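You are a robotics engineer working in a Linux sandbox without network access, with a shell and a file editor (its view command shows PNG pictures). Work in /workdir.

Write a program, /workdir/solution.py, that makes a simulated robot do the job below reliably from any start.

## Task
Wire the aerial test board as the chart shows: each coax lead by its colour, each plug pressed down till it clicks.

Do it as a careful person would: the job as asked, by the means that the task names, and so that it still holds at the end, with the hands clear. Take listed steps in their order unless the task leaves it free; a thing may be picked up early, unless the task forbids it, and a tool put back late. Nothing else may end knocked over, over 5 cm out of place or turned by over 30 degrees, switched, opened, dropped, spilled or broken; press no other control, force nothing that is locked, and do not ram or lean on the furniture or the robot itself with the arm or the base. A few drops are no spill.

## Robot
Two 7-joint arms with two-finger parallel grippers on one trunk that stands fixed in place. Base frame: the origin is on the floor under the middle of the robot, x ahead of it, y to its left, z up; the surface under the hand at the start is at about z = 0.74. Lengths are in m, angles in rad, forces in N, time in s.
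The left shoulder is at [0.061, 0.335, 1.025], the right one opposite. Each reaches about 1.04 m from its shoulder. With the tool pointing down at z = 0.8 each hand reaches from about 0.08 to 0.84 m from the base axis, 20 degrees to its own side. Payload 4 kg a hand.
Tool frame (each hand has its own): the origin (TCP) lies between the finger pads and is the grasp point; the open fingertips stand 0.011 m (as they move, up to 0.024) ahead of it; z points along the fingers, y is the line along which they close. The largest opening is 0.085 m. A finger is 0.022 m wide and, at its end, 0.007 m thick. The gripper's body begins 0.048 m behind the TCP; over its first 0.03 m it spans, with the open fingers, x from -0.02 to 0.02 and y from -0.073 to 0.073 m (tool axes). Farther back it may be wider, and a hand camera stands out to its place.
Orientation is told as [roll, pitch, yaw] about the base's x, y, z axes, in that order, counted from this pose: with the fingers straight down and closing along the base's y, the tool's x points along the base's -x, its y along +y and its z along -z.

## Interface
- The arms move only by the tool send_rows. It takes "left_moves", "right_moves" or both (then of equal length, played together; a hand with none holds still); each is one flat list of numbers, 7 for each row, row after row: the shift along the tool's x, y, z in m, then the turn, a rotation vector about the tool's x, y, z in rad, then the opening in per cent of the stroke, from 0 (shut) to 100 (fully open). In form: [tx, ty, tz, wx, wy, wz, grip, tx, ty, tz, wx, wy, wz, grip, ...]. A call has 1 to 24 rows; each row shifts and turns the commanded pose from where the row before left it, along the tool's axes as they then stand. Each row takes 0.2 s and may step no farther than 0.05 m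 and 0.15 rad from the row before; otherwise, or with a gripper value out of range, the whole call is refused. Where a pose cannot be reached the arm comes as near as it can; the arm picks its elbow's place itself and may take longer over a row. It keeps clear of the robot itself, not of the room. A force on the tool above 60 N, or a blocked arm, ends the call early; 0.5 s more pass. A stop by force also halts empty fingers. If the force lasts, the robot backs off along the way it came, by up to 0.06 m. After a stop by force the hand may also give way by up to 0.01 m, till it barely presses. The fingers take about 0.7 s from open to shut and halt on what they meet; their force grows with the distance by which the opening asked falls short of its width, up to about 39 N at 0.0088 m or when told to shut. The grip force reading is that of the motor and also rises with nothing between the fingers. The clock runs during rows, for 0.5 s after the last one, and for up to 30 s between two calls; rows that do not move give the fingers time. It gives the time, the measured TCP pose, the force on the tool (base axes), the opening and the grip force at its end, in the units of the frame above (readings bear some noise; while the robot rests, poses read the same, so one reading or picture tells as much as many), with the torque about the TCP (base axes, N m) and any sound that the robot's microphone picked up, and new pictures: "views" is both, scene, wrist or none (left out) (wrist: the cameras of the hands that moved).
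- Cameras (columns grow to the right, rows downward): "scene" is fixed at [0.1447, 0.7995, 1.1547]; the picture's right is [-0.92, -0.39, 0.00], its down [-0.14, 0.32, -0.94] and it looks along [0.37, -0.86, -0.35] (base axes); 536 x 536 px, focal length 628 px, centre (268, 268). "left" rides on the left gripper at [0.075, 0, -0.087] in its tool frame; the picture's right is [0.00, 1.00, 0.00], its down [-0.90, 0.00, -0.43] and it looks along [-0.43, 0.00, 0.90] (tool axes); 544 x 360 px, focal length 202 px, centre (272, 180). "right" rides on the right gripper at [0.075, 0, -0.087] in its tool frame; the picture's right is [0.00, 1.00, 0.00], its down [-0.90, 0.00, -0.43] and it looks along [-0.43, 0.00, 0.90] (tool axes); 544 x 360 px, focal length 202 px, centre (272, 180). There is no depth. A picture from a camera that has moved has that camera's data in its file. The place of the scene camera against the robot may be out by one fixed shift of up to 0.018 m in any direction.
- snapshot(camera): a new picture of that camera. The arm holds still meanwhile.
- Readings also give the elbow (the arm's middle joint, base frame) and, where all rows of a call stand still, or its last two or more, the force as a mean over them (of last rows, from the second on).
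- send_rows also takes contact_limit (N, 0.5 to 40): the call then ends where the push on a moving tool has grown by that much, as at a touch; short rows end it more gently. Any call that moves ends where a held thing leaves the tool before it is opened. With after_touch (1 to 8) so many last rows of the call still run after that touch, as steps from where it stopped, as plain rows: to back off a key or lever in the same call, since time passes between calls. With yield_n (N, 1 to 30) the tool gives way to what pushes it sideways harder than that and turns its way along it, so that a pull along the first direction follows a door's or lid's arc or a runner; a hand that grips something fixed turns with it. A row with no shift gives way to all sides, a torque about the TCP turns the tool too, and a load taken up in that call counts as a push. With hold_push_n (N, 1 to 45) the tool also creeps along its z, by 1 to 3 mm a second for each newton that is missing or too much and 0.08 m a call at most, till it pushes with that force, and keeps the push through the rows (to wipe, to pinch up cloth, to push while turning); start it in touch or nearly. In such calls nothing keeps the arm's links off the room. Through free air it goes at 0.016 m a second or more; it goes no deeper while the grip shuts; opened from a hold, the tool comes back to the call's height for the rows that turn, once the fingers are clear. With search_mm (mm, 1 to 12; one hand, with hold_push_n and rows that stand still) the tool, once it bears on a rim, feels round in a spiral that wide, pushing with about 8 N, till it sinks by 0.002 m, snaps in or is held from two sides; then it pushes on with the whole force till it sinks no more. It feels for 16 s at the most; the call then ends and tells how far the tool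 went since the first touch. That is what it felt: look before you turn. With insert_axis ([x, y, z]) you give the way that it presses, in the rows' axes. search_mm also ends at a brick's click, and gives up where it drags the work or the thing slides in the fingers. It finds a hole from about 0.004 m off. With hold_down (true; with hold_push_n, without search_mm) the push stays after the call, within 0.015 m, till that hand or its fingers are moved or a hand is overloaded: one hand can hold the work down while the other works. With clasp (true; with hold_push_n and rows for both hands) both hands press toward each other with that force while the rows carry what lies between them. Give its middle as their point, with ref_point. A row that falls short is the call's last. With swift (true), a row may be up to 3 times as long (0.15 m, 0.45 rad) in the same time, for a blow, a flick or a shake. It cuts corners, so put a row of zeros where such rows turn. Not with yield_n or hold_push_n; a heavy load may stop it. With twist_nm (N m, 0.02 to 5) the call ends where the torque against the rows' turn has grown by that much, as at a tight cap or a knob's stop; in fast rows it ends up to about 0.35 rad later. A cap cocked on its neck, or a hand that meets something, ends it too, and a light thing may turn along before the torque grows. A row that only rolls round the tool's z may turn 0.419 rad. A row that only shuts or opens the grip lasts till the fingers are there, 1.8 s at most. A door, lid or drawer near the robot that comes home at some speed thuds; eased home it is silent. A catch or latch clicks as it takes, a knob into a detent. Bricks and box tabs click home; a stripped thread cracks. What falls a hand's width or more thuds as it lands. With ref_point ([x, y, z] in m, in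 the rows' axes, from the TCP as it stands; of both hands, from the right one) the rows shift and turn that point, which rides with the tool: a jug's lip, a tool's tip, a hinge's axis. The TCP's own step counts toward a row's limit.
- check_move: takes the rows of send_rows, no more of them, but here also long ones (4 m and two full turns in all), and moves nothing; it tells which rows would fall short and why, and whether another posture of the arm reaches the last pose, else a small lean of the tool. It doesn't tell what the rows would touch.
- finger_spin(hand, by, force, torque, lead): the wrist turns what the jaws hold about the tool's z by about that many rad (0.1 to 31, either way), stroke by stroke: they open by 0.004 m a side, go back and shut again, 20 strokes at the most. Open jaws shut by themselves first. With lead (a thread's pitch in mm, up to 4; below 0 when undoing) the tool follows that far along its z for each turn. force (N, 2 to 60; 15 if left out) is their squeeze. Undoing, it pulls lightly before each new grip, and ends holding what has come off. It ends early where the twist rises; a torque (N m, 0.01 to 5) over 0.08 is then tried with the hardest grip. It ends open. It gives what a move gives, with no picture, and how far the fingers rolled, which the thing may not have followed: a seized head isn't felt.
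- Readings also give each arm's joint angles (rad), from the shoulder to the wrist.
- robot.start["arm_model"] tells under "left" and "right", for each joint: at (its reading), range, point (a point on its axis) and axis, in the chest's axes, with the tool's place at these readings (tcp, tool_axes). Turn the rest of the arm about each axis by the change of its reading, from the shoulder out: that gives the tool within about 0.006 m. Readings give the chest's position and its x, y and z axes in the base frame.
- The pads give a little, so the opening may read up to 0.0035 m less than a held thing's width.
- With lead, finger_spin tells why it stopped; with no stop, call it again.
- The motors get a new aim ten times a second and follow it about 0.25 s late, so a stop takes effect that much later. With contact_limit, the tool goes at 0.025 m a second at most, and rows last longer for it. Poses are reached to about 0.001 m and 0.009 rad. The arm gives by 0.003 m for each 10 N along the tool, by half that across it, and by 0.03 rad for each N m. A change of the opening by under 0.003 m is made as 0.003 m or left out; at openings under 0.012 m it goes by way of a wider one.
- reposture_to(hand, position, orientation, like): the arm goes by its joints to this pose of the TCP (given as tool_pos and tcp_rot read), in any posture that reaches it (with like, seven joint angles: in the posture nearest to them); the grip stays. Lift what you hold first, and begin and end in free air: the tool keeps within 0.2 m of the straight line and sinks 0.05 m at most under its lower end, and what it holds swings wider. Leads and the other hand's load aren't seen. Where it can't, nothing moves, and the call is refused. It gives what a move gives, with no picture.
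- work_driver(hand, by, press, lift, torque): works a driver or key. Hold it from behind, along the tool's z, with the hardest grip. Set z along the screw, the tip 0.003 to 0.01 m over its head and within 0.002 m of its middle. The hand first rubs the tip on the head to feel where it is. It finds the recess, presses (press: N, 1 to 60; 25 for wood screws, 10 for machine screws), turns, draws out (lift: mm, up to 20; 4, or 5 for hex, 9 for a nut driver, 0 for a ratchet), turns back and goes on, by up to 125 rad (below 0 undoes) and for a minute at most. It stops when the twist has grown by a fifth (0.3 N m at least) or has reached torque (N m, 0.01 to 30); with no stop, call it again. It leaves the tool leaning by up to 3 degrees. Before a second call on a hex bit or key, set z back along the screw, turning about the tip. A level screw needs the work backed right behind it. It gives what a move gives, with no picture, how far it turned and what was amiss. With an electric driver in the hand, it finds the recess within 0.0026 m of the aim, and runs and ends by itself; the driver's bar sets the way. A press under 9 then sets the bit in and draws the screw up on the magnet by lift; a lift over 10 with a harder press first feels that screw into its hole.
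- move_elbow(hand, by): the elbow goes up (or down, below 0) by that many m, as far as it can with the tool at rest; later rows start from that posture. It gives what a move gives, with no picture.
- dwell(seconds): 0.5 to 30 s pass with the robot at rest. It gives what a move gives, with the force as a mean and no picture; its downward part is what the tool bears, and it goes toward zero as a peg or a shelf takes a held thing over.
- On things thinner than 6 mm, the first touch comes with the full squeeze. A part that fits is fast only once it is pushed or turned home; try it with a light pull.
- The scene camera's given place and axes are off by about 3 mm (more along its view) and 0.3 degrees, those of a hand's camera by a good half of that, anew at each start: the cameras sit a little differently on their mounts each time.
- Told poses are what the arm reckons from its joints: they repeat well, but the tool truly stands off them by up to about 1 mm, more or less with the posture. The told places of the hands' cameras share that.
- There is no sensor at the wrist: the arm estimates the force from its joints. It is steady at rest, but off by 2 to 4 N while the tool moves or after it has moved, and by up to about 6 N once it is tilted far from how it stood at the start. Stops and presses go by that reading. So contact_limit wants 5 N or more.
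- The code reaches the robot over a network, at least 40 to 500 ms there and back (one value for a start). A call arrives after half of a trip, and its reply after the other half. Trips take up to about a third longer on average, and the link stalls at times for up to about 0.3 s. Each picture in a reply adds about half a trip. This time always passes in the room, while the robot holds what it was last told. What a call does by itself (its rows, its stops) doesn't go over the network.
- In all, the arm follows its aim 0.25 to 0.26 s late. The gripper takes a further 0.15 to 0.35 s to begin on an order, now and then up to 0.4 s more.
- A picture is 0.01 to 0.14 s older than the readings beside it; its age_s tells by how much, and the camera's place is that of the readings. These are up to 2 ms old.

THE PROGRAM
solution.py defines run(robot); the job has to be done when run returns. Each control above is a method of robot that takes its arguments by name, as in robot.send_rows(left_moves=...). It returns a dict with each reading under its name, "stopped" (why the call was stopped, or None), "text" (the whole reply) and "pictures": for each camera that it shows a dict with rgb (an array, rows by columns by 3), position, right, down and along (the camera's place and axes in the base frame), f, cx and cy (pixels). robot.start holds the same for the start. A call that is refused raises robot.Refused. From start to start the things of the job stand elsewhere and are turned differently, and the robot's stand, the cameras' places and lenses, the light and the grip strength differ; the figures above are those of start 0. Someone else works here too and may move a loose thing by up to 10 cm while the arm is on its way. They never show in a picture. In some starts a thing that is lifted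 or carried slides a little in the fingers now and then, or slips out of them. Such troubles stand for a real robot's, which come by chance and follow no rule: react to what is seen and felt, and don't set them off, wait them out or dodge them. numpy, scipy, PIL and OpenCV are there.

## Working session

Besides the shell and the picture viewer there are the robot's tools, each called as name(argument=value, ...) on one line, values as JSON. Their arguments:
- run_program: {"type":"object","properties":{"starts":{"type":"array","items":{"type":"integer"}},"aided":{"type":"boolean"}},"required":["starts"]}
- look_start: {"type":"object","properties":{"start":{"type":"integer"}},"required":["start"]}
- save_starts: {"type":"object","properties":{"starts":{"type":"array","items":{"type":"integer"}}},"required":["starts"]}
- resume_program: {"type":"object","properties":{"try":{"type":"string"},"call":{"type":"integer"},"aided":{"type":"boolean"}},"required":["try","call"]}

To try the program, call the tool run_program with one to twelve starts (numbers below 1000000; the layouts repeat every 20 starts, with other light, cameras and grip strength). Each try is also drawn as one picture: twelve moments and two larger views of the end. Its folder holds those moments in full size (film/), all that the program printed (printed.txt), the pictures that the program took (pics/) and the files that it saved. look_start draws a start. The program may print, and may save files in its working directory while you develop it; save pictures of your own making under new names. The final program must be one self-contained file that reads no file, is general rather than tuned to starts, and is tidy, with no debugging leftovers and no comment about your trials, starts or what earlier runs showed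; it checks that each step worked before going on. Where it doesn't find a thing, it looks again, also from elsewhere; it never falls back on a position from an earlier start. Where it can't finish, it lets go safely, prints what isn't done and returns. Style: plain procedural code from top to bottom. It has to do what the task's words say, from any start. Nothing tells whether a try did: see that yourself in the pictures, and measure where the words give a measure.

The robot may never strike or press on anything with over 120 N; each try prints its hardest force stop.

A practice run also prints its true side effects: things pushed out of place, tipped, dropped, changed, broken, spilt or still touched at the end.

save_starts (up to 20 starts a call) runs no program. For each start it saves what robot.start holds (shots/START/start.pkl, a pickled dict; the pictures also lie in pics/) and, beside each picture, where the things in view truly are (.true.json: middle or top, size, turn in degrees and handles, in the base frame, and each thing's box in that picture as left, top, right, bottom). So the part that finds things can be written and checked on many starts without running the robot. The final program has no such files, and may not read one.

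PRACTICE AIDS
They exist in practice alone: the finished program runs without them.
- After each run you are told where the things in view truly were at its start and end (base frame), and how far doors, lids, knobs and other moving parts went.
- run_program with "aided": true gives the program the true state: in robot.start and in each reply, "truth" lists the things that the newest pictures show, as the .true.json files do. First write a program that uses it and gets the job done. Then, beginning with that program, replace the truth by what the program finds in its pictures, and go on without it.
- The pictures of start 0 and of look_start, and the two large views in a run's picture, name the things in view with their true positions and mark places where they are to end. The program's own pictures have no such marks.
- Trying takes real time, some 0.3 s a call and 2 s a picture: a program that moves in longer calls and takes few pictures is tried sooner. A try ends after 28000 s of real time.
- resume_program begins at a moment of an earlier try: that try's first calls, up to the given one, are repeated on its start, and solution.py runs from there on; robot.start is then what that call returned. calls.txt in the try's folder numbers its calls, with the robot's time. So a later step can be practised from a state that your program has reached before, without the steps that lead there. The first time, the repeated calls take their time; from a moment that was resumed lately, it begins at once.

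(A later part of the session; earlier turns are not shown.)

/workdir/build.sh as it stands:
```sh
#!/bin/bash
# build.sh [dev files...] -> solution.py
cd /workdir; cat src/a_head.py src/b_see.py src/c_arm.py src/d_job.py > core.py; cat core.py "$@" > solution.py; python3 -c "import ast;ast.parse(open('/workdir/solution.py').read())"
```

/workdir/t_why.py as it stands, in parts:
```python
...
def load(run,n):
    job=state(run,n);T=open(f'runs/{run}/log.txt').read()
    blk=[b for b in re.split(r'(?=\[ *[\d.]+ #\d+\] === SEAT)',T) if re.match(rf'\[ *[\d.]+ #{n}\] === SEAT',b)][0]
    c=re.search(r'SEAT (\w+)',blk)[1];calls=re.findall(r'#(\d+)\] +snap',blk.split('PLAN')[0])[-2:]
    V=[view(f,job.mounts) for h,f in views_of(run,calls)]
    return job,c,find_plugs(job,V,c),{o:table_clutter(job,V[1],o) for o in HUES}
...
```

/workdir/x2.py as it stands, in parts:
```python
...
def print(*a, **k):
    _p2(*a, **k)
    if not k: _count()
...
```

run_program(starts=[200,201,202,203,204,205,206,207,208,209,210,211])

```text
start 200: the program ran to its end; ended at 815 s after 391 calls; force stops 0; side effects: none; picture: runs/043_start200/film.png
truly, at the start (base frame, m): yellow coax lead middle [0.466, 0.192, 0.743]; yellow coax plug middle [0.365, 0.203, 0.747], turned -84.0 degrees; yellow coax plug middle [0.369, 0.16, 0.747], turned -84.0 degrees; green coax lead middle [0.573, 0.23, 0.743]; green coax plug middle [0.477, 0.194, 0.747], turned -57.0 degrees; green coax plug middle [0.502, 0.158, 0.747], turned -57.0 degrees; red coax lead middle [0.609, 0.338, 0.743]; red coax plug middle [0.527, 0.399, 0.747], turned -114.0 degrees; red coax plug middle [0.509, 0.359, 0.747], turned -114.0 degrees; blue coax lead middle [0.526, -0.473, 0.743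]; blue coax plug middle [0.427, -0.446, 0.747], turned -93.0 degrees; blue coax plug middle [0.425, -0.49, 0.747], turned -93.0 degrees; purple coax lead middle [0.454, -0.271, 0.75]; purple coax plug middle [0.354, -0.245, 0.747], turned -65.0 degrees; purple coax plug middle [0.372, -0.285, 0.747], turned -65.0 degrees
truly, at the end (base frame, m): yellow coax lead middle [0.539, -0.024, 0.875]; yellow coax plug middle [0.47, -0.04, 0.79], turned -97.0 degrees; yellow coax plug middle [0.6, 0.045, 0.812], turned -77.0 degrees; green coax lead middle [0.486, -0.012, 0.87]; green coax plug middle [0.47, -0.086, 0.79], turned -114.0 degrees; green coax plug middle [0.47, 0.064, 0.798], turned -73.0 degrees; red coax lead middle [0.498, -0.062, 0.869]; red coax plug middle [0.47, -0.143, 0.794], turned -102.0 degrees; red coax plug middle [0.47, 0.018, 0.798], turned -74.0 degrees; blue coax lead middle [0.54, -0.161, 0.882]; blue coax plug middle [0.47, -0.189, 0.794], turned -136.0 degrees; blue coax plug middle [0.6, -0.093, 0.812], turned -169.0 degrees; purple coax lead middle [0.533, -0.194, 0.876]; purple coax plug middle [0.47, -0.235, 0.794], turned -133.0 degrees; purple coax plug middle [0.6, -0.143, 0.812], turned -146.0 degrees
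purple lead: the plug was not gripped cleanly
done: all leads are wired as the chart shows, and every plug has clicked

start 201: the program ran to its end; ended at 739 s after 369 calls; force stops 0; side effects: none; picture: runs/043_start201/film.png
truly, at the start (base frame, m): yellow coax lead middle [0.454, 0.316, 0.743]; yellow coax plug middle [0.354, 0.335, 0.747], turned -89.0 degrees; yellow coax plug middle [0.355, 0.292, 0.747], turned -89.0 degrees; green coax lead middle [0.516, 0.19, 0.743]; green coax plug middle [0.44, 0.253, 0.747], turned -124.0 degrees; green coax plug middle [0.415, 0.217, 0.747], turned -124.0 degrees; red coax lead middle [0.479, 0.444, 0.743]; red coax plug middle [0.377, 0.444, 0.747], turned -77.0 degrees; red coax plug middle [0.386, 0.401, 0.747], turned -77.0 degrees; blue coax lead middle [0.387, -0.272, 0.743]; blue coax plug middle [0.289, -0.243, 0.747], turned -95.0 degrees; blue coax plug middle [0.286, -0.286, 0.747], turned -95.0 degrees; purple coax lead middle [0.516, -0.265, 0.743]; purple coax plug middle [0.415, -0.28, 0.747], turned -68.0 degrees; purple coax plug middle [0.432, -0.32, 0.747], turned -70.0 degrees; wiring chart middle [0.736, -0.088, 0.873], turned -94.0 degrees
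truly, at the end (base frame, m): yellow coax lead middle [0.49, 0.023, 0.873]; yellow coax plug middle [0.42, 0.01, 0.79], turned -105.0 degrees; yellow coax plug middle [0.55, 0.095, 0.812], turned -75.0 degrees; green coax lead middle [0.437, 0.036, 0.87]; green coax plug middle [0.42, -0.036, 0.79], turned -122.0 degrees; green coax plug middle [0.421, 0.114, 0.798], turned -79.0 degrees; red coax lead middle [0.449, -0.013, 0.867]; red coax plug middle [0.42, -0.093, 0.794], turned -137.0 degrees; red coax plug middle [0.42, 0.068, 0.798], turned -73.0 degrees; blue coax lead middle [0.497, -0.112, 0.872]; blue coax plug middle [0.42, -0.139, 0.794], turned -129.0 degrees; blue coax plug middle [0.55, -0.043, 0.812], turned -124.0 degrees; purple coax lead middle [0.495, -0.157, 0.871]; purple coax plug middle [0.42, -0.185, 0.794], turned -133.0 degrees; purple coax plug middle [0.55, -0.092, 0.812], turned -124.0 degrees
done: all leads are wired as the chart shows, and every plug has clicked

start 202: the program ran to its end; ended at 808 s after 378 calls; force stops 0; side effects: none; picture: runs/043_start202/film.png
truly, at the start (base frame, m): yellow coax lead middle [0.408, 0.193, 0.743]; yellow coax plug middle [0.308, 0.212, 0.747], turned -88.0 degrees; yellow coax plug middle [0.31, 0.168, 0.747], turned -88.0 degrees; green coax lead middle [0.609, 0.228, 0.743]; green coax plug middle [0.523, 0.264, 0.747], turned -91.0 degrees; green coax plug middle [0.523, 0.22, 0.747], turned -91.0 degrees; red coax lead middle [0.454, 0.438, 0.743]; red coax plug middle [0.352, 0.444, 0.747], turned -80.0 degrees; red coax plug middle [0.359, 0.4, 0.747], turned -81.0 degrees; blue coax lead middle [0.511, -0.38, 0.743]; blue coax plug middle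 [0.409, -0.386, 0.747], turned -74.0 degrees; blue coax plug middle [0.421, -0.428, 0.747], turned -74.0 degrees; purple coax lead middle [0.445, -0.296, 0.743]; purple coax plug middle [0.354, -0.251, 0.747], turned -104.0 degrees; purple coax plug middle [0.344, -0.293, 0.747], turned -104.0 degrees; wiring chart middle [0.765, 0.059, 0.873], turned -84.0 degrees
truly, at the end (base frame, m): yellow coax lead middle [0.491, 0.022, 0.875]; yellow coax plug middle [0.42, 0.01, 0.79], turned -89.0 degrees; yellow coax plug middle [0.55, 0.095, 0.812], turned -79.0 degrees; green coax lead middle [0.443, 0.034, 0.857]; green coax plug middle [0.42, -0.036, 0.79], turned -118.0 degrees; green coax plug middle [0.42, 0.114, 0.798], turned -79.0 degrees; red coax lead middle [0.447, -0.012, 0.868]; red coax plug middle [0.42, -0.093, 0.794], turned -129.0 degrees; red coax plug middle [0.42, 0.068, 0.798], turned -77.0 degrees; blue coax lead middle [0.482, -0.098, 0.881]; blue coax plug middle [0.42, -0.139, 0.794], turned -143.0 degrees; blue coax plug middle [0.55, -0.042, 0.812], turned -120.0 degrees; purple coax lead middle [0.482, -0.123, 0.881]; purple coax plug middle [0.42, -0.185, 0.794], turned -134.0 degrees; purple coax plug middle [0.55, -0.093, 0.812], turned 75.0 degrees
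done: all leads are wired as the chart shows, and every plug has clicked

start 203: the program ran to its end; ended at 723 s after 366 calls; force stops 0; side effects: none; picture: runs/043_start203/film.png
truly, at the start (base frame, m): yellow coax lead middle [0.445, 0.36, 0.743]; yellow coax plug middle [0.343, 0.365, 0.747], turned -81.0 degrees; yellow coax plug middle [0.35, 0.322, 0.747], turned -81.0 degrees; green coax lead middle [0.539, 0.278, 0.743]; green coax plug middle [0.44, 0.256, 0.747], turned -65.0 degrees; green coax plug middle [0.459, 0.216, 0.747], turned -65.0 degrees; red coax lead middle [0.623, 0.415, 0.743]; red coax plug middle [0.525, 0.444, 0.747], turned -94.0 degrees; red coax plug middle [0.522, 0.401, 0.747], turned -94.0 degrees; blue coax lead middle [0.397, -0.302, 0.743]; blue coax plug middle [0.313, -0.24, 0.747], turned -106.0 degrees; blue coax plug middle [0.302, -0.283, 0.747], turned -106.0 degrees; purple coax lead middle [0.58, -0.327, 0.743]; purple coax plug middle [0.493, -0.274, 0.747], turned -109.0 degrees; purple coax plug middle [0.479, -0.316, 0.747], turned -109.0 degrees
truly, at the end (base frame, m): yellow coax lead middle [0.489, 0.024, 0.876]; yellow coax plug middle [0.419, 0.01, 0.79], turned -102.0 degrees; yellow coax plug middle [0.55, 0.095, 0.812], turned -60.0 degrees; green coax lead middle [0.434, 0.038, 0.871]; green coax plug middle [0.42, -0.036, 0.79], turned -131.0 degrees; green coax plug middle [0.42, 0.114, 0.799], turned -75.0 degrees; red coax lead middle [0.447, -0.012, 0.869]; red coax plug middle [0.419, -0.092, 0.794], turned -123.0 degrees; red coax plug middle [0.42, 0.068, 0.799], turned -74.0 degrees; blue coax lead middle [0.486, -0.097, 0.884]; blue coax plug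 middle [0.42, -0.139, 0.794], turned -136.0 degrees; blue coax plug middle [0.55, -0.043, 0.812], turned -173.0 degrees; purple coax lead middle [0.477, -0.119, 0.879]; purple coax plug middle [0.42, -0.185, 0.794], turned -136.0 degrees; purple coax plug middle [0.55, -0.093, 0.812], turned 57.0 degrees
done: all leads are wired as the chart shows, and every plug has clicked

start 204: the program ran to its end; ended at 1187 s after 553 calls; force stops 0; side effects: none; picture: runs/043_start204/film.png
truly, at the start (base frame, m): yellow coax lead middle [0.531, 0.175, 0.743]; yellow coax plug middle [0.443, 0.226, 0.747], turned -108.0 degrees; yellow coax plug middle [0.43, 0.185, 0.747], turned -108.0 degrees; green coax lead middle [0.385, 0.144, 0.743]; green coax plug middle [0.282, 0.131, 0.747], turned -62.0 degrees; green coax plug middle [0.302, 0.092, 0.747], turned -62.0 degrees; red coax lead middle [0.353, 0.309, 0.743]; red coax plug middle [0.251, 0.317, 0.747], turned -82.0 degrees; red coax plug middle [0.257, 0.273, 0.747], turned -82.0 degrees; blue coax lead middle [0.545, -0.465, 0.745]; blue coax plug middle [0.451, -0.494, 0.747], turned -61.0 degrees; blue coax plug middle [0.458, -0.52, 0.747], turned -68.0 degrees; purple coax lead middle [0.545, -0.405, 0.745]; purple coax plug middle [0.445, -0.371, 0.747], turned -99.0 degrees; purple coax plug middle [0.448, -0.413, 0.747], turned -101.0 degrees; wiring chart middle [0.748, -0.142, 0.873], turned -96.0 degrees
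truly, at the end (base frame, m): yellow coax lead middle [0.446, -0.08, 0.878]; yellow coax plug middle [0.5, -0.005, 0.812], turned 137.0 degrees; yellow coax plug middle [0.37, -0.089, 0.79], turned -106.0 degrees; green coax lead middle [0.394, -0.061, 0.861]; green coax plug middle [0.37, -0.136, 0.79], turned -105.0 degrees; green coax plug middle [0.37, 0.014, 0.798], turned -111.0 degrees; red coax lead middle [0.396, -0.11, 0.866]; red coax plug middle [0.37, -0.193, 0.795], turned -147.0 degrees; red coax plug middle [0.37, -0.032, 0.798], turned -65.0 degrees; blue coax lead middle [0.441, -0.212, 0.883]; blue coax plug middle [0.37, -0.238, 0.794], turned -156.0 degrees; blue coax plug middle [0.5, -0.143, 0.812], turned 172.0 degrees; purple coax lead middle [0.437, -0.246, 0.875]; purple coax plug middle [0.37, -0.285, 0.794], turned -169.0 degrees; purple coax plug middle [0.5, -0.193, 0.812], turned -122.0 degrees
blue lead: something was in the fingers' way
blue lead: the plug slipped out of the fingers
red lead: the left arm was stopped: stopped (left hand): the held thing left the tool; the commanded pose is now the measured one
red lead: the left arm was stopped: stopped (left hand): the held thing left the tool; the commanded pose is now the measured one
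done: all leads are wired as the chart shows, and every plug has clicked

start 205: the program ran to its end; ended at 2007 s after 977 calls; force stops 0; side effects: none; picture: runs/043_start205/film.png
truly, at the start (base frame, m): yellow coax lead middle [0.45, 0.307, 0.743]; yellow coax plug middle [0.35, 0.324, 0.747], turned -87.0 degrees; yellow coax plug middle [0.352, 0.28, 0.747], turned -87.0 degrees; green coax lead middle [0.435, 0.225, 0.743]; green coax plug middle [0.335, 0.235, 0.747], turned -87.0 degrees; green coax plug middle [0.337, 0.191, 0.747], turned -87.0 degrees; red coax lead middle [0.487, 0.403, 0.743]; red coax plug middle [0.386, 0.419, 0.747], turned -86.0 degrees; red coax plug middle [0.389, 0.375, 0.747], turned -86.0 degrees; blue coax lead middle [0.457, -0.303, 0.743]; blue coax plug middle [0.356, -0.287, 0.747], turned -60.0 degrees; blue coax plug middle [0.377, -0.325, 0.747], turned -60.0 degrees; purple coax lead middle [0.6, -0.241, 0.743]; purple coax plug middle [0.498, -0.241, 0.747], turned -77.0 degrees; purple coax plug middle [0.508, -0.284, 0.747], turned -77.0 degrees; wiring chart middle [0.803, -0.07, 0.873], turned -90.0 degrees
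truly, at the end (base frame, m): yellow coax lead middle [0.539, 0.074, 0.874]; yellow coax plug middle [0.47, 0.06, 0.79], turned -119.0 degrees; yellow coax plug middle [0.6, 0.144, 0.812], turned -51.0 degrees; green coax lead middle [0.469, 0.086, 0.872]; green coax plug middle [0.47, 0.164, 0.798], turned -14.0 degrees; green coax plug middle [0.47, 0.014, 0.79], turned 44.0 degrees; red coax lead middle [0.497, 0.037, 0.866]; red coax plug middle [0.47, -0.043, 0.794], turned -100.0 degrees; red coax plug middle [0.47, 0.118, 0.798], turned -70.0 degrees; blue coax lead middle [0.551, -0.053, 0.887]; blue coax plug middle [0.47, -0.089, 0.794], turned -134.0 degrees; blue coax plug middle [0.6, 0.007, 0.812], turned 0.0 degrees; purple coax lead middle [0.525, -0.065, 0.869]; purple coax plug middle [0.47, -0.135, 0.794], turned -96.0 degrees; purple coax plug middle [0.6, -0.043, 0.812], turned 59.0 degrees
blue lead: the plug was not gripped cleanly
blue lead: the plug was not gripped cleanly
green lead: the plug in earth block OUT did not click
green lead: the plug in earth block OUT did not click
green lead: the plug was not gripped cleanly
green lead: the plug in earth block OUT did not click
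green lead: the plug in earth block OUT did not click
green lead: the plug was not gripped cleanly
green lead: the plug in earth block OUT did not click
purple lead: no hand can take a plug
purple lead: no hand can take a plug
green lead: the plug in earth block OUT did not click
green lead: the plug slipped out of the fingers
green lead: the plug slipped out of the fingers
green lead: the plug no longer lies where it was seen
green lead: the plug no longer lies where it was seen
done: all leads are wired as the chart shows, and every plug has clicked

start 206: the program ran to its end; ended at 842 s after 381 calls; force stops 0; side effects: none; picture: runs/043_start206/film.png
truly, at the start (base frame, m): yellow coax lead middle [0.352, 0.382, 0.75]; yellow coax plug middle [0.263, 0.35, 0.747], turned -70.0 degrees; yellow coax plug middle [0.278, 0.309, 0.747], turned -70.0 degrees; green coax lead middle [0.446, 0.291, 0.743]; green coax plug middle [0.373, 0.357, 0.747], turned -127.0 degrees; green coax plug middle [0.346, 0.322, 0.747], turned -127.0 degrees; red coax lead middle [0.36, 0.401, 0.743]; red coax plug middle [0.268, 0.444, 0.747], turned -102.0 degrees; red coax plug middle [0.259, 0.401, 0.747], turned -102.0 degrees; blue coax lead middle [0.483, -0.317, 0.743]; blue coax plug middle [0.386, -0.289, 0.747], turned -93.0 degrees; blue coax plug middle [0.38, -0.332, 0.747], turned -94.0 degrees; purple coax lead middle [0.568, -0.228, 0.743]; purple coax plug middle [0.475, -0.184, 0.747], turned -104.0 degrees; purple coax plug middle [0.468, -0.225, 0.747], turned -104.0 degrees; wiring chart middle [0.685, 0.183, 0.873], turned -82.0 degrees
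truly, at the end (base frame, m): yellow coax lead middle [0.436, 0.131, 0.876]; yellow coax plug middle [0.371, 0.111, 0.79], turned -36.0 degrees; yellow coax plug middle [0.5, 0.195, 0.812], turned -64.0 degrees; green coax lead middle [0.371, 0.119, 0.867]; green coax plug middle [0.37, 0.214, 0.798], turned 138.0 degrees; green coax plug middle [0.37, 0.064, 0.79], turned -54.0 degrees; red coax lead middle [0.397, 0.089, 0.869]; red coax plug middle [0.37, 0.007, 0.794], turned -140.0 degrees; red coax plug middle [0.37, 0.168, 0.798], turned -62.0 degrees; blue coax lead middle [0.437, 0.002, 0.883]; blue coax plug middle [0.37, -0.039, 0.794], turned -133.0 degrees; blue coax plug middle [0.5, 0.058, 0.812], turned -149.0 degrees; purple coax lead middle [0.427, -0.018, 0.875]; purple coax plug middle [0.37, -0.085, 0.794], turned -133.0 degrees; purple coax plug middle [0.501, 0.007, 0.812], turned 70.0 degrees
done: all leads are wired as the chart shows, and every plug has clicked

start 207: the program ran to its end; ended at 1082 s after 480 calls; force stops 0; side effects: none; picture: runs/043_start207/film.png
truly, at the start (base frame, m): yellow coax lead middle [0.706, 0.278, 0.743]; yellow coax plug middle [0.611, 0.313, 0.747], turned -98.0 degrees; yellow coax plug middle [0.605, 0.27, 0.747], turned -98.0 degrees; green coax lead middle [0.557, 0.182, 0.743]; green coax plug middle [0.479, 0.236, 0.747], turned -125.0 degrees; green coax plug middle [0.453, 0.2, 0.747], turned -125.0 degrees; red coax lead middle [0.508, 0.445, 0.743]; red coax plug middle [0.413, 0.407, 0.747], turned -55.0 degrees; red coax plug middle [0.439, 0.371, 0.747], turned -55.0 degrees; blue coax lead middle [0.623, -0.371, 0.743]; blue coax plug middle [0.524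, -0.347, 0.747], turned -91.0 degrees; blue coax plug middle [0.523, -0.391, 0.747], turned -91.0 degrees; purple coax lead middle [0.568, -0.318, 0.745]; purple coax plug middle [0.489, -0.264, 0.747], turned -123.0 degrees; purple coax plug middle [0.465, -0.301, 0.747], turned -123.0 degrees
truly, at the end (base frame, m): yellow coax lead middle [0.582, 0.037, 0.884]; yellow coax plug middle [0.65, 0.095, 0.812], turned -33.0 degrees; yellow coax plug middle [0.52, 0.01, 0.79], turned -137.0 degrees; green coax lead middle [0.523, 0.034, 0.874]; green coax plug middle [0.52, -0.036, 0.79], turned -63.0 degrees; green coax plug middle [0.519, 0.114, 0.799], turned -78.0 degrees; red coax lead middle [0.546, -0.01, 0.865]; red coax plug middle [0.52, -0.093, 0.794], turned -127.0 degrees; red coax plug middle [0.52, 0.068, 0.798], turned -71.0 degrees; blue coax lead middle [0.589, -0.113, 0.874]; blue coax plug middle [0.52, -0.139, 0.794], turned -132.0 degrees; blue coax plug middle [0.65, -0.043, 0.812], turned -121.0 degrees; purple coax lead middle [0.591, -0.145, 0.875]; purple coax plug middle [0.52, -0.185, 0.794], turned -134.0 degrees; purple coax plug middle [0.65, -0.093, 0.812], turned -111.0 degrees
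done: all leads are wired as the chart shows, and every plug has clicked

start 208: the program ran to its end; ended at 844 s after 381 calls; force stops 0; side effects: none; picture: runs/043_start208/film.png
truly, at the start (base frame, m): yellow coax lead middle [0.467, 0.393, 0.743]; yellow coax plug middle [0.365, 0.386, 0.747], turned -74.0 degrees; yellow coax plug middle [0.378, 0.344, 0.747], turned -74.0 degrees; green coax lead middle [0.348, 0.232, 0.743]; green coax plug middle [0.246, 0.237, 0.747], turned -80.0 degrees; green coax plug middle [0.253, 0.194, 0.747], turned -80.0 degrees; red coax lead middle [0.518, 0.466, 0.743]; red coax plug middle [0.422, 0.503, 0.747], turned -98.0 degrees; red coax plug middle [0.416, 0.459, 0.747], turned -98.0 degrees; blue coax lead middle [0.351, -0.277, 0.743]; blue coax plug middle [0.254, -0.247, 0.747], turned -95.0 degrees; blue coax plug middle [0.25, -0.291, 0.747], turned -95.0 degrees; purple coax lead middle [0.444, -0.289, 0.744]; purple coax plug middle [0.355, -0.241, 0.747], turned -103.0 degrees; purple coax plug middle [0.342, -0.285, 0.748], turned -106.0 degrees; wiring chart middle [0.743, 0.142, 0.873], turned -92.0 degrees
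truly, at the end (base frame, m): yellow coax lead middle [0.44, 0.074, 0.877]; yellow coax plug middle [0.37, 0.06, 0.79], turned -95.0 degrees; yellow coax plug middle [0.5, 0.145, 0.812], turned -59.0 degrees; green coax lead middle [0.381, 0.08, 0.883]; green coax plug middle [0.37, 0.164, 0.798], turned 137.0 degrees; green coax plug middle [0.37, 0.014, 0.79], turned -55.0 degrees; red coax lead middle [0.397, 0.039, 0.869]; red coax plug middle [0.37, -0.043, 0.794], turned -144.0 degrees; red coax plug middle [0.37, 0.118, 0.798], turned -59.0 degrees; blue coax lead middle [0.438, -0.05, 0.882]; blue coax plug middle [0.37, -0.089, 0.794], turned -134.0 degrees; blue coax plug middle [0.5, 0.008, 0.812], turned -143.0 degrees; purple coax lead middle [0.423, -0.067, 0.872]; purple coax plug middle [0.37, -0.135, 0.794], turned -133.0 degrees; purple coax plug middle [0.5, -0.043, 0.812], turned 70.0 degrees
done: all leads are wired as the chart shows, and every plug has clicked

start 209: the program ran to its end; ended at 683 s after 370 calls; force stops 0; side effects: none; picture: runs/043_start209/film.png
truly, at the start (base frame, m): yellow coax lead middle [0.34, 0.295, 0.745]; yellow coax plug middle [0.262, 0.359, 0.747], turned -118.0 degrees; yellow coax plug middle [0.245, 0.327, 0.747], turned -119.0 degrees; green coax lead middle [0.364, 0.239, 0.745]; green coax plug middle [0.269, 0.209, 0.747], turned -61.0 degrees; green coax plug middle [0.28, 0.183, 0.747], turned -66.0 degrees; red coax lead middle [0.413, 0.412, 0.743]; red coax plug middle [0.317, 0.447, 0.747], turned -97.0 degrees; red coax plug middle [0.311, 0.403, 0.747], turned -97.0 degrees; blue coax lead middle [0.336, -0.441, 0.743]; purple coax lead middle [0.474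, -0.302, 0.743]; purple coax plug middle [0.376, -0.276, 0.747], turned -92.0 degrees; purple coax plug middle [0.374, -0.32, 0.747], turned -92.0 degrees; wiring chart middle [0.748, -0.083, 0.873], turned -83.0 degrees
truly, at the end (base frame, m): yellow coax lead middle [0.44, 0.024, 0.875]; yellow coax plug middle [0.37, 0.01, 0.79], turned -92.0 degrees; yellow coax plug middle [0.5, 0.095, 0.812], turned -71.0 degrees; green coax lead middle [0.386, 0.037, 0.869]; green coax plug middle [0.37, -0.036, 0.79], turned -120.0 degrees; green coax plug middle [0.37, 0.114, 0.798], turned -73.0 degrees; red coax lead middle [0.397, -0.013, 0.868]; red coax plug middle [0.37, -0.093, 0.794], turned -119.0 degrees; red coax plug middle [0.37, 0.068, 0.798], turned -76.0 degrees; blue coax lead middle [0.441, -0.105, 0.88]; blue coax plug middle [0.37, -0.139, 0.794], turned -137.0 degrees; blue coax plug middle [0.5, -0.043, 0.812], turned -141.0 degrees; purple coax lead middle [0.419, -0.111, 0.866]; purple coax plug middle [0.37, -0.185, 0.794], turned -133.0 degrees; purple coax plug middle [0.5, -0.093, 0.812], turned 87.0 degrees
done: all leads are wired as the chart shows, and every plug has clicked

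start 210: the program ran to its end; ended at 728 s after 363 calls; force stops 0; side effects: none; picture: runs/043_start210/film.png
truly, at the start (base frame, m): yellow coax lead middle [0.434, 0.159, 0.743]; yellow coax plug middle [0.345, 0.159, 0.747], turned -98.0 degrees; yellow coax plug middle [0.34, 0.116, 0.747], turned -98.0 degrees; green coax lead middle [0.606, 0.139, 0.743]; green coax plug middle [0.521, 0.193, 0.747], turned -112.0 degrees; green coax plug middle [0.505, 0.152, 0.747], turned -112.0 degrees; red coax lead middle [0.441, 0.286, 0.743]; red coax plug middle [0.34, 0.268, 0.747], turned -67.0 degrees; red coax plug middle [0.357, 0.227, 0.747], turned -67.0 degrees; blue coax lead middle [0.665, -0.433, 0.743]; blue coax plug middle [0.563, -0.436, 0.747], turned -76.0 degrees; blue coax plug middle [0.573, -0.478, 0.747], turned -76.0 degrees; purple coax lead middle [0.458, -0.346, 0.743]; purple coax plug middle [0.371, -0.295, 0.747], turned -108.0 degrees; purple coax plug middle [0.357, -0.337, 0.747], turned -108.0 degrees; wiring chart middle [0.792, 0.004, 0.873], turned -90.0 degrees
truly, at the end (base frame, m): yellow coax lead middle [0.526, -0.015, 0.867]; yellow coax plug middle [0.47, -0.04, 0.79], turned -78.0 degrees; yellow coax plug middle [0.6, 0.045, 0.812], turned -47.0 degrees; green coax lead middle [0.481, -0.015, 0.874]; green coax plug middle [0.47, -0.086, 0.79], turned -124.0 degrees; green coax plug middle [0.47, 0.064, 0.798], turned -76.0 degrees; red coax lead middle [0.5, -0.061, 0.857]; red coax plug middle [0.47, -0.143, 0.794], turned -123.0 degrees; red coax plug middle [0.47, 0.018, 0.798], turned -62.0 degrees; blue coax lead middle [0.542, -0.155, 0.881]; blue coax plug middle [0.47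, -0.189, 0.794], turned -133.0 degrees; blue coax plug middle [0.6, -0.093, 0.812], turned -163.0 degrees; purple coax lead middle [0.522, -0.164, 0.871]; purple coax plug middle [0.47, -0.235, 0.794], turned -136.0 degrees; purple coax plug middle [0.6, -0.143, 0.812], turned 40.0 degrees
done: all leads are wired as the chart shows, and every plug has clicked

start 211: the program ran to its end; ended at 982 s after 467 calls; force stops 0; side effects: none; picture: runs/043_start211/film.png
truly, at the start (base frame, m): yellow coax lead middle [0.415, 0.275, 0.749]; yellow coax plug middle [0.323, 0.317, 0.747], turned -102.0 degrees; yellow coax plug middle [0.314, 0.274, 0.747], turned -102.0 degrees; green coax lead middle [0.558, 0.35, 0.743]; green coax plug middle [0.456, 0.353, 0.747], turned -79.0 degrees; green coax plug middle [0.465, 0.31, 0.747], turned -79.0 degrees; red coax lead middle [0.459, 0.419, 0.743]; red coax plug middle [0.357, 0.426, 0.747], turned -81.0 degrees; red coax plug middle [0.364, 0.382, 0.747], turned -81.0 degrees; blue coax lead middle [0.419, -0.232, 0.744]; blue coax plug middle [0.327, -0.21, 0.747], turned -90.0 degrees; blue coax plug middle [0.327, -0.254, 0.747], turned -90.0 degrees; purple coax lead middle [0.586, -0.252, 0.743]; purple coax plug middle [0.507, -0.188, 0.747], turned -117.0 degrees; purple coax plug middle [0.488, -0.227, 0.747], turned -117.0 degrees; wiring chart middle [0.757, 0.171, 0.873], turned -85.0 degrees
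truly, at the end (base frame, m): yellow coax lead middle [0.484, 0.141, 0.883]; yellow coax plug middle [0.55, 0.195, 0.812], turned -56.0 degrees; yellow coax plug middle [0.42, 0.11, 0.79], turned 0.0 degrees; green coax lead middle [0.433, 0.131, 0.883]; green coax plug middle [0.42, 0.214, 0.798], turned 138.0 degrees; green coax plug middle [0.42, 0.064, 0.79], turned -65.0 degrees; red coax lead middle [0.45, 0.094, 0.862]; red coax plug middle [0.42, 0.007, 0.794], turned -129.0 degrees; red coax plug middle [0.42, 0.168, 0.798], turned -61.0 degrees; blue coax lead middle [0.502, 0.011, 0.877]; blue coax plug middle [0.42, -0.039, 0.794], turned -113.0 degrees; blue coax plug middle [0.55, 0.057, 0.812], turned 98.0 degrees; purple coax lead middle [0.482, -0.03, 0.89]; purple coax plug middle [0.42, -0.085, 0.794], turned -128.0 degrees; purple coax plug middle [0.55, 0.007, 0.812], turned 58.0 degrees
yellow lead: the plug slipped out of the fingers
done: all leads are wired as the chart shows, and every plug has clicked
```

View /workdir/runs/043_start205/film.png

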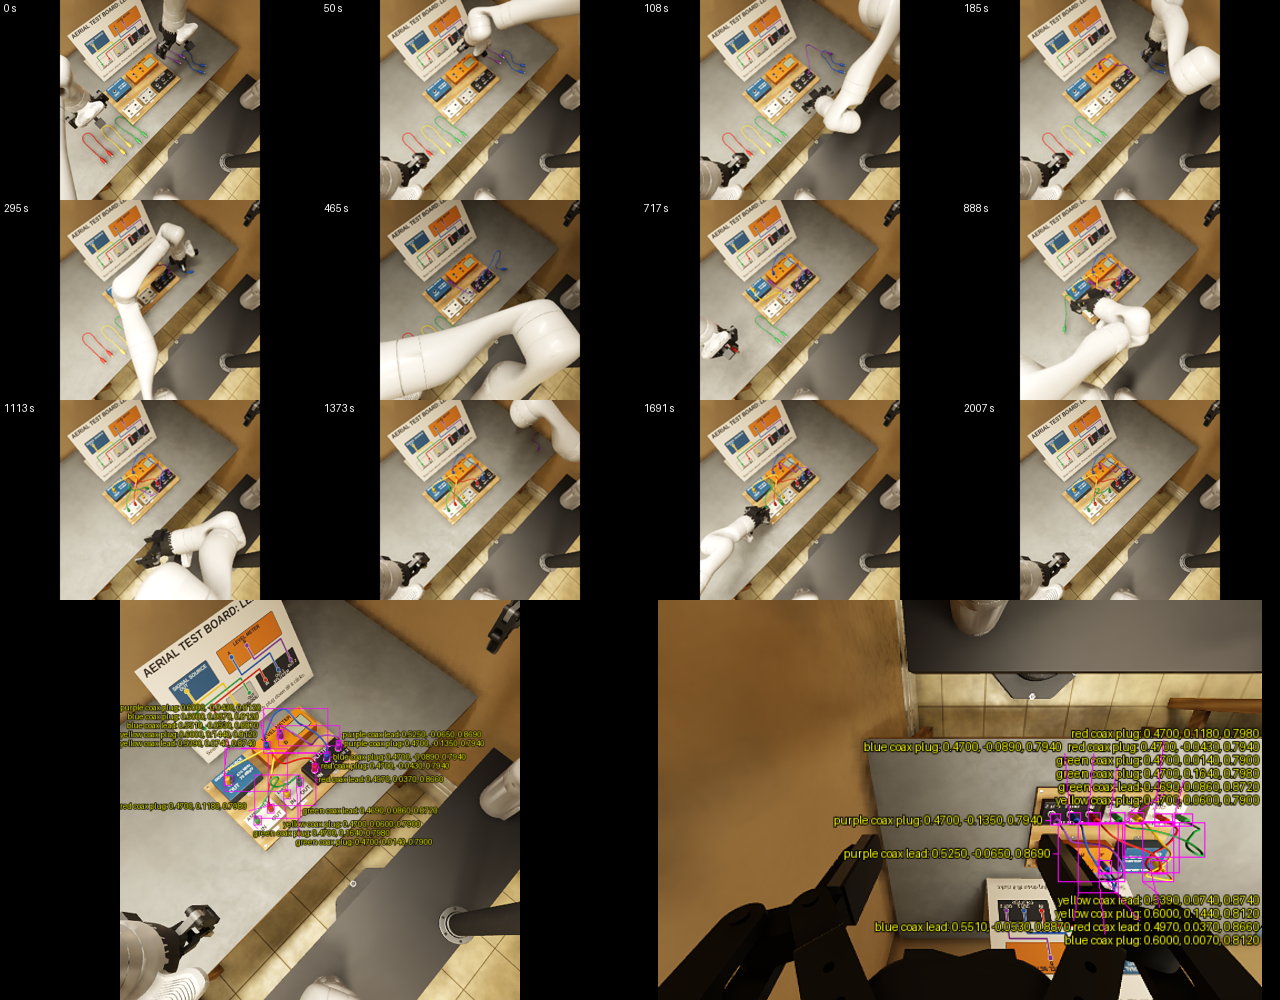

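```bash
cd /workdir && ls runs/043_start205 | head; head -c 1200 runs/043_start205/calls.txt; grep -c . runs/043_start205/calls.txt; grep -n "snap\b\|pop\|thud" runs/043_start205/calls.txt | grep -v snapshot | head
```

```text
calls.txt
film
film.png
pics
printed.txt
solution.py
1 3.2 s reposture_to
2 5.5 s reposture_to
3 8.4 s reposture_to
4 8.6 s snapshot
5 11.8 s reposture_to
6 11.9 s snapshot
7 14.9 s reposture_to
8 17.7 s reposture_to
9 17.9 s snapshot
10 22.1 s reposture_to
11 25.4 s reposture_to
12 27.7 s reposture_to
13 30.1 s reposture_to
14 30.4 s snapshot
15 33.1 s reposture_to
16 35.5 s reposture_to
17 35.6 s snapshot
18 38.4 s reposture_to
19 40.9 s reposture_to
20 41.1 s snapshot
21 45.5 s reposture_to
22 45.7 s snapshot
23 49.5 s reposture_to
24 51.8 s reposture_to
25 52.0 s snapshot
26 54.0 s reposture_to
27 54.1 s snapshot
28 60.9 s reposture_to
29 62.4 s send_rows
30 62.5 s snapshot
31 64.1 s send_rows
32 64.3 s snapshot
33 66.0 s send_rows
34 67.0 s send_rows
35 68.5 s send_rows
36 71.0 s send_rows
37 72.8 s send_rows
38 74.8 s reposture_to
39 76.2 s reposture_to
40 78.2 s reposture_to
41 79.9 s reposture_to
42 83.2 s reposture_to
43 86.3 s reposture_to
44 88.0 s reposture_to
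45 89.1 s reposture_to
46 89.2 s snapshot
47 90.8 s send_rows
48 93.8 s send_rows
49 94.8 s reposture_to
50 98.3 s send_rows
51 100.3 s send_rows
52 101.8 s send_rows
53 103.2 s send_rows
54 105.1 s send_rows
55 107.9 s reposture_to
56 110.8 s reposture_to
57 114.0 976
```

```bash
cd /workdir && ./build.sh dev.py && echo ok
```

```text
ok
```

run_program(starts=[205,204], aided=true)

```text
start 205: the program ran to its end; ended at 710 s after 369 calls; force stops 0; side effects: none; picture: runs/044_start205/film.png
truly, at the start (base frame, m): yellow coax lead middle [0.45, 0.307, 0.743]; yellow coax plug middle [0.35, 0.324, 0.747], turned -87.0 degrees; yellow coax plug middle [0.352, 0.28, 0.747], turned -87.0 degrees; green coax lead middle [0.435, 0.225, 0.743]; green coax plug middle [0.335, 0.235, 0.747], turned -87.0 degrees; green coax plug middle [0.337, 0.191, 0.747], turned -87.0 degrees; red coax lead middle [0.487, 0.403, 0.743]; red coax plug middle [0.386, 0.419, 0.747], turned -86.0 degrees; red coax plug middle [0.389, 0.375, 0.747], turned -86.0 degrees; blue coax lead middle [0.457, -0.303, 0.743]; blue coax plug middle [0.356, -0.287, 0.747], turned -60.0 degrees; blue coax plug middle [0.377, -0.325, 0.747], turned -60.0 degrees; purple coax lead middle [0.6, -0.241, 0.743]; purple coax plug middle [0.498, -0.241, 0.747], turned -77.0 degrees; purple coax plug middle [0.508, -0.284, 0.747], turned -77.0 degrees; wiring chart middle [0.803, -0.07, 0.873], turned -90.0 degrees
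truly, at the end (base frame, m): yellow coax lead middle [0.542, 0.073, 0.877]; yellow coax plug middle [0.47, 0.06, 0.79], turned -103.0 degrees; yellow coax plug middle [0.6, 0.145, 0.812], turned -59.0 degrees; green coax lead middle [0.484, 0.088, 0.871]; green coax plug middle [0.469, 0.014, 0.79], turned -125.0 degrees; green coax plug middle [0.47, 0.164, 0.798], turned -77.0 degrees; red coax lead middle [0.498, 0.037, 0.868]; red coax plug middle [0.47, -0.043, 0.794], turned -134.0 degrees; red coax plug middle [0.47, 0.118, 0.798], turned -76.0 degrees; blue coax lead middle [0.535, -0.042, 0.881]; blue coax plug middle [0.47, -0.089, 0.794], turned -117.0 degrees; blue coax plug middle [0.6, 0.007, 0.812], turned -172.0 degrees; purple coax lead middle [0.527, -0.065, 0.879]; purple coax plug middle [0.47, -0.135, 0.794], turned -120.0 degrees; purple coax plug middle [0.6, -0.043, 0.812], turned 39.0 degrees
done: all leads are wired as the chart shows, and every plug has clicked

start 204: the program ran to its end; ended at 829 s after 384 calls; force stops 0; side effects: none; picture: runs/044_start204/film.png
truly, at the start (base frame, m): yellow coax lead middle [0.531, 0.175, 0.743]; yellow coax plug middle [0.443, 0.226, 0.747], turned -108.0 degrees; yellow coax plug middle [0.43, 0.185, 0.747], turned -108.0 degrees; green coax lead middle [0.385, 0.144, 0.743]; green coax plug middle [0.282, 0.131, 0.747], turned -62.0 degrees; green coax plug middle [0.302, 0.092, 0.747], turned -62.0 degrees; red coax lead middle [0.353, 0.309, 0.743]; red coax plug middle [0.251, 0.317, 0.747], turned -82.0 degrees; red coax plug middle [0.257, 0.273, 0.747], turned -82.0 degrees; blue coax lead middle [0.545, -0.465, 0.745]; blue coax plug middle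 [0.451, -0.494, 0.747], turned -61.0 degrees; blue coax plug middle [0.458, -0.52, 0.747], turned -68.0 degrees; purple coax lead middle [0.545, -0.405, 0.745]; purple coax plug middle [0.445, -0.371, 0.747], turned -99.0 degrees; purple coax plug middle [0.448, -0.413, 0.747], turned -101.0 degrees; wiring chart middle [0.748, -0.142, 0.873], turned -96.0 degrees
truly, at the end (base frame, m): yellow coax lead middle [0.446, -0.079, 0.88]; yellow coax plug middle [0.5, -0.005, 0.812], turned 135.0 degrees; yellow coax plug middle [0.37, -0.09, 0.79], turned -104.0 degrees; green coax lead middle [0.392, -0.061, 0.865]; green coax plug middle [0.37, -0.136, 0.79], turned -120.0 degrees; green coax plug middle [0.37, 0.014, 0.798], turned -89.0 degrees; red coax lead middle [0.39, -0.112, 0.868]; red coax plug middle [0.37, -0.193, 0.794], turned -137.0 degrees; red coax plug middle [0.37, -0.032, 0.798], turned -74.0 degrees; blue coax lead middle [0.446, -0.212, 0.873]; blue coax plug middle [0.37, -0.239, 0.794], turned -151.0 degrees; blue coax plug middle [0.5, -0.143, 0.812], turned -139.0 degrees; purple coax lead middle [0.444, -0.258, 0.872]; purple coax plug middle [0.37, -0.285, 0.794], turned -155.0 degrees; purple coax plug middle [0.5, -0.192, 0.812], turned -120.0 degrees
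done: all leads are wired as the chart shows, and every plug has clicked
```

```bash
cd /workdir && ls runs/043_start205/pics | wc -l; python3 - <<'E'
import json,glob,re,numpy as np
R='runs/043_start205'
calls=[l.split() for l in open(R+'/calls.txt')]
sn=[(int(c[0]),float(c[1])) for c in calls if c[-1]=='snapshot']
P=sorted(glob.glob(R+'/pics/*.json'));print(P[:5],len(P),len(sn))
P=[p for p in P if not p.split('/')[-1].startswith('000')]
for (n,t),p in zip(sn,P):
    j=json.load(open(p))
    if t>880 and t<1500 or 230<t<330: print(n,t,p.split('/')[-1][:-5],np.round(j['position'],3),np.round(j['along'],2))
E
```

```text
294
['runs/043_start205/pics/000_left.json', 'runs/043_start205/pics/000_right.json', 'runs/043_start205/pics/000_scene.json', 'runs/043_start205/pics/005_left.json', 'runs/043_start205/pics/008_left.json'] 147 144
121 244.1 1030_left [0.337 0.013 0.806] [ 1.  -0.  -0.1]
132 266.6 116_right [ 0.342 -0.238  1.001] [ 0.43 -0.   -0.9 ]
135 270.4 118_right [ 0.341 -0.379  1.001] [ 0.43 -0.   -0.9 ]
142 287.5 132_right [ 0.357 -0.242  0.962] [-0.29 -0.16 -0.94]
144 289.4 134_right [ 0.397 -0.313  0.961] [-0.29 -0.16 -0.94]
158 318.1 150_right [ 0.356 -0.023  0.845] [ 0.82 -0.47 -0.33]
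161 321.6 163_right [ 0.4   -0.16   1.101] [ 0.43 -0.   -0.9 ]
435 894.3 453_left [0.34  0.285 1.   ] [ 0.43 -0.   -0.9 ]
438 897.4 455_left [0.34  0.145 1.03 ] [ 0.43 -0.   -0.9 ]
442 904.5 459_left [0.358 0.234 0.961] [-0.34 -0.02 -0.94]
444 906.3 461_left [0.362 0.152 0.961] [-0.33 -0.02 -0.94]
458 931.1 475_left [0.341 0.129 0.848] [ 0.91  0.24 -0.33]
464 952.9 488_left [0.443 0.377 1.   ] [ 0.43 -0.   -0.9 ]
476 988.7 491_left [0.443 0.237 1.1  ] [ 0.43 -0.   -0.9 ]
485 1005.2 495_left [0.508 0.365 0.962] [ 0. -0. -1.]
506 1051.2 497_left [0.445 0.316 0.962] [ 0.01 -0.   -1.  ]
524 1093.6 511_left [0.337 0.013 0.823] [ 0.98  0.   -0.22]
556 1170.3 518_left [0.336 0.013 0.823] [ 0.98 -0.   -0.22]
573 1210.2 530_left [0.336 0.014 0.823] [ 0.98 -0.   -0.22]
594 1249.2 540_left [0.33  0.012 0.797] [ 0.98  0.   -0.21]
609 1280.2 561_right [0.345 0.013 0.83 ] [ 0.98  0.   -0.21]
611 1282.3 580_left [0.343 0.014 0.831] [ 0.98  0.   -0.22]
615 1291.5 613_left [0.347 0.014 0.846] [ 0.94  0.   -0.34]
617 1293.6 631_right [0.347 0.014 0.847] [ 0.94 -0.   -0.34]
620 1297.2 653_right [0.344 0.013 0.831] [ 0.98  0.   -0.22]
624 1306.5 668_right [ 0.446 -0.259  1.101] [ 0.43 -0.   -0.9 ]
646 1358.5 670_right [ 0.445 -0.4    1.001] [ 0.43  0.   -0.9 ]
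648 1360.5 674_left [0.435 0.434 1.   ] [ 0.43  0.   -0.9 ]
650 1363.6 676_left [0.434 0.293 1.   ] [ 0.43  0.   -0.9 ]
652 1365.7 679_left [0.355 0.084 1.1  ] [ 0.43 -0.   -0.9 ]
654 1371.5 684_left [ 0.355 -0.056  1.1  ] [ 0.43  0.   -0.9 ]
656 1373.5 706_right [ 0.463 -0.311  1.001] [ 0.43  0.   -0.9 ]
658 1376.2 708_right [ 0.463 -0.451  1.001] [ 0.43  0.   -0.9 ]
660 1378.3 710_right [ 0.355 -0.311  1.001] [ 0.43 -0.   -0.9 ]
662 1384.2 712_right [ 0.356 -0.451  1.002] [ 0.43 -0.   -0.9 ]
664 1386.3 714_right [ 0.463 -0.311  1.001] [ 0.43 -0.   -0.9 ]
666 1389.0 717_right [ 0.463 -0.451  1.001] [ 0.43  0.   -0.9 ]
668 1391.1 719_right [ 0.356 -0.311  1.002] [ 0.43 -0.   -0.9 ]
671 1396.4 721_right [ 0.356 -0.451  1.001] [ 0.43 -0.   -0.9 ]
673 1398.2 723_right [ 0.462 -0.31   1.001] [ 0.43 -0.   -0.9 ]
693 1431.0 725_right [ 0.463 -0.451  1.001] [ 0.43 -0.   -0.9 ]
695 1432.9 727_right [ 0.355 -0.31   1.001] [ 0.43 -0.   -0.9 ]
701 1453.0 729_right [ 0.354 -0.451  1.001] [ 0.43 -0.   -0.9 ]
703 1454.8 732_right [ 0.386 -0.391  0.937] [ 0.17 -0.36 -0.92]
717 1480.3 734_right [ 0.314 -0.426  0.938] [ 0.17 -0.36 -0.92]
```

```bash
cd /workdir && cat vw.py; P=runs/043_start205/pics; python3 vw.py 1 3 $P/488_left.png $P/495_left.png $P/497_left.png $P/511_left.png $P/518_left.png $P/530_left.png $P/540_left.png $P/580_left.png $P/613_left.png $P/668_right.png $P/679_left.png $P/706_right.png
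```

```text
import sys,pickle,cv2,numpy as np
# usage: vw.py scale cols file[:x0,y0,x1,y1] ...
sc=float(sys.argv[1]); cols=int(sys.argv[2]); ims=[]
for a in sys.argv[3:]:
    f,*c=a.split(':')
    im=pickle.load(open(f,'rb'))['pic']['rgb'][...,::-1] if f.endswith('pkl') else cv2.imread(f)
    if c:
        x0,y0,x1,y1=map(int,c[0].split(',')); im=im[y0:y1,x0:x1]
    im=cv2.resize(im,None,fx=sc,fy=sc,interpolation=cv2.INTER_CUBIC if sc>1 else cv2.INTER_AREA)
    cv2.putText(im,f.split('/')[-1][:-4],(3,14),0,0.5,(0,255,255),1)
    ims.append(im)
H=max(i.shape[0] for i in ims);W=max(i.shape[1] for i in ims)
ims=[np.pad(i,((0,H-i.shape[0]),(0,W-i.shape[1]),(0,0))) for i in ims]
while len(ims)%cols: ims.append(ims[0]*0)
cv2.imwrite('/workdir/v/v.png',np.vstack([np.hstack(ims[i:i+cols]) for i in range(0,len(ims),cols)]))
```

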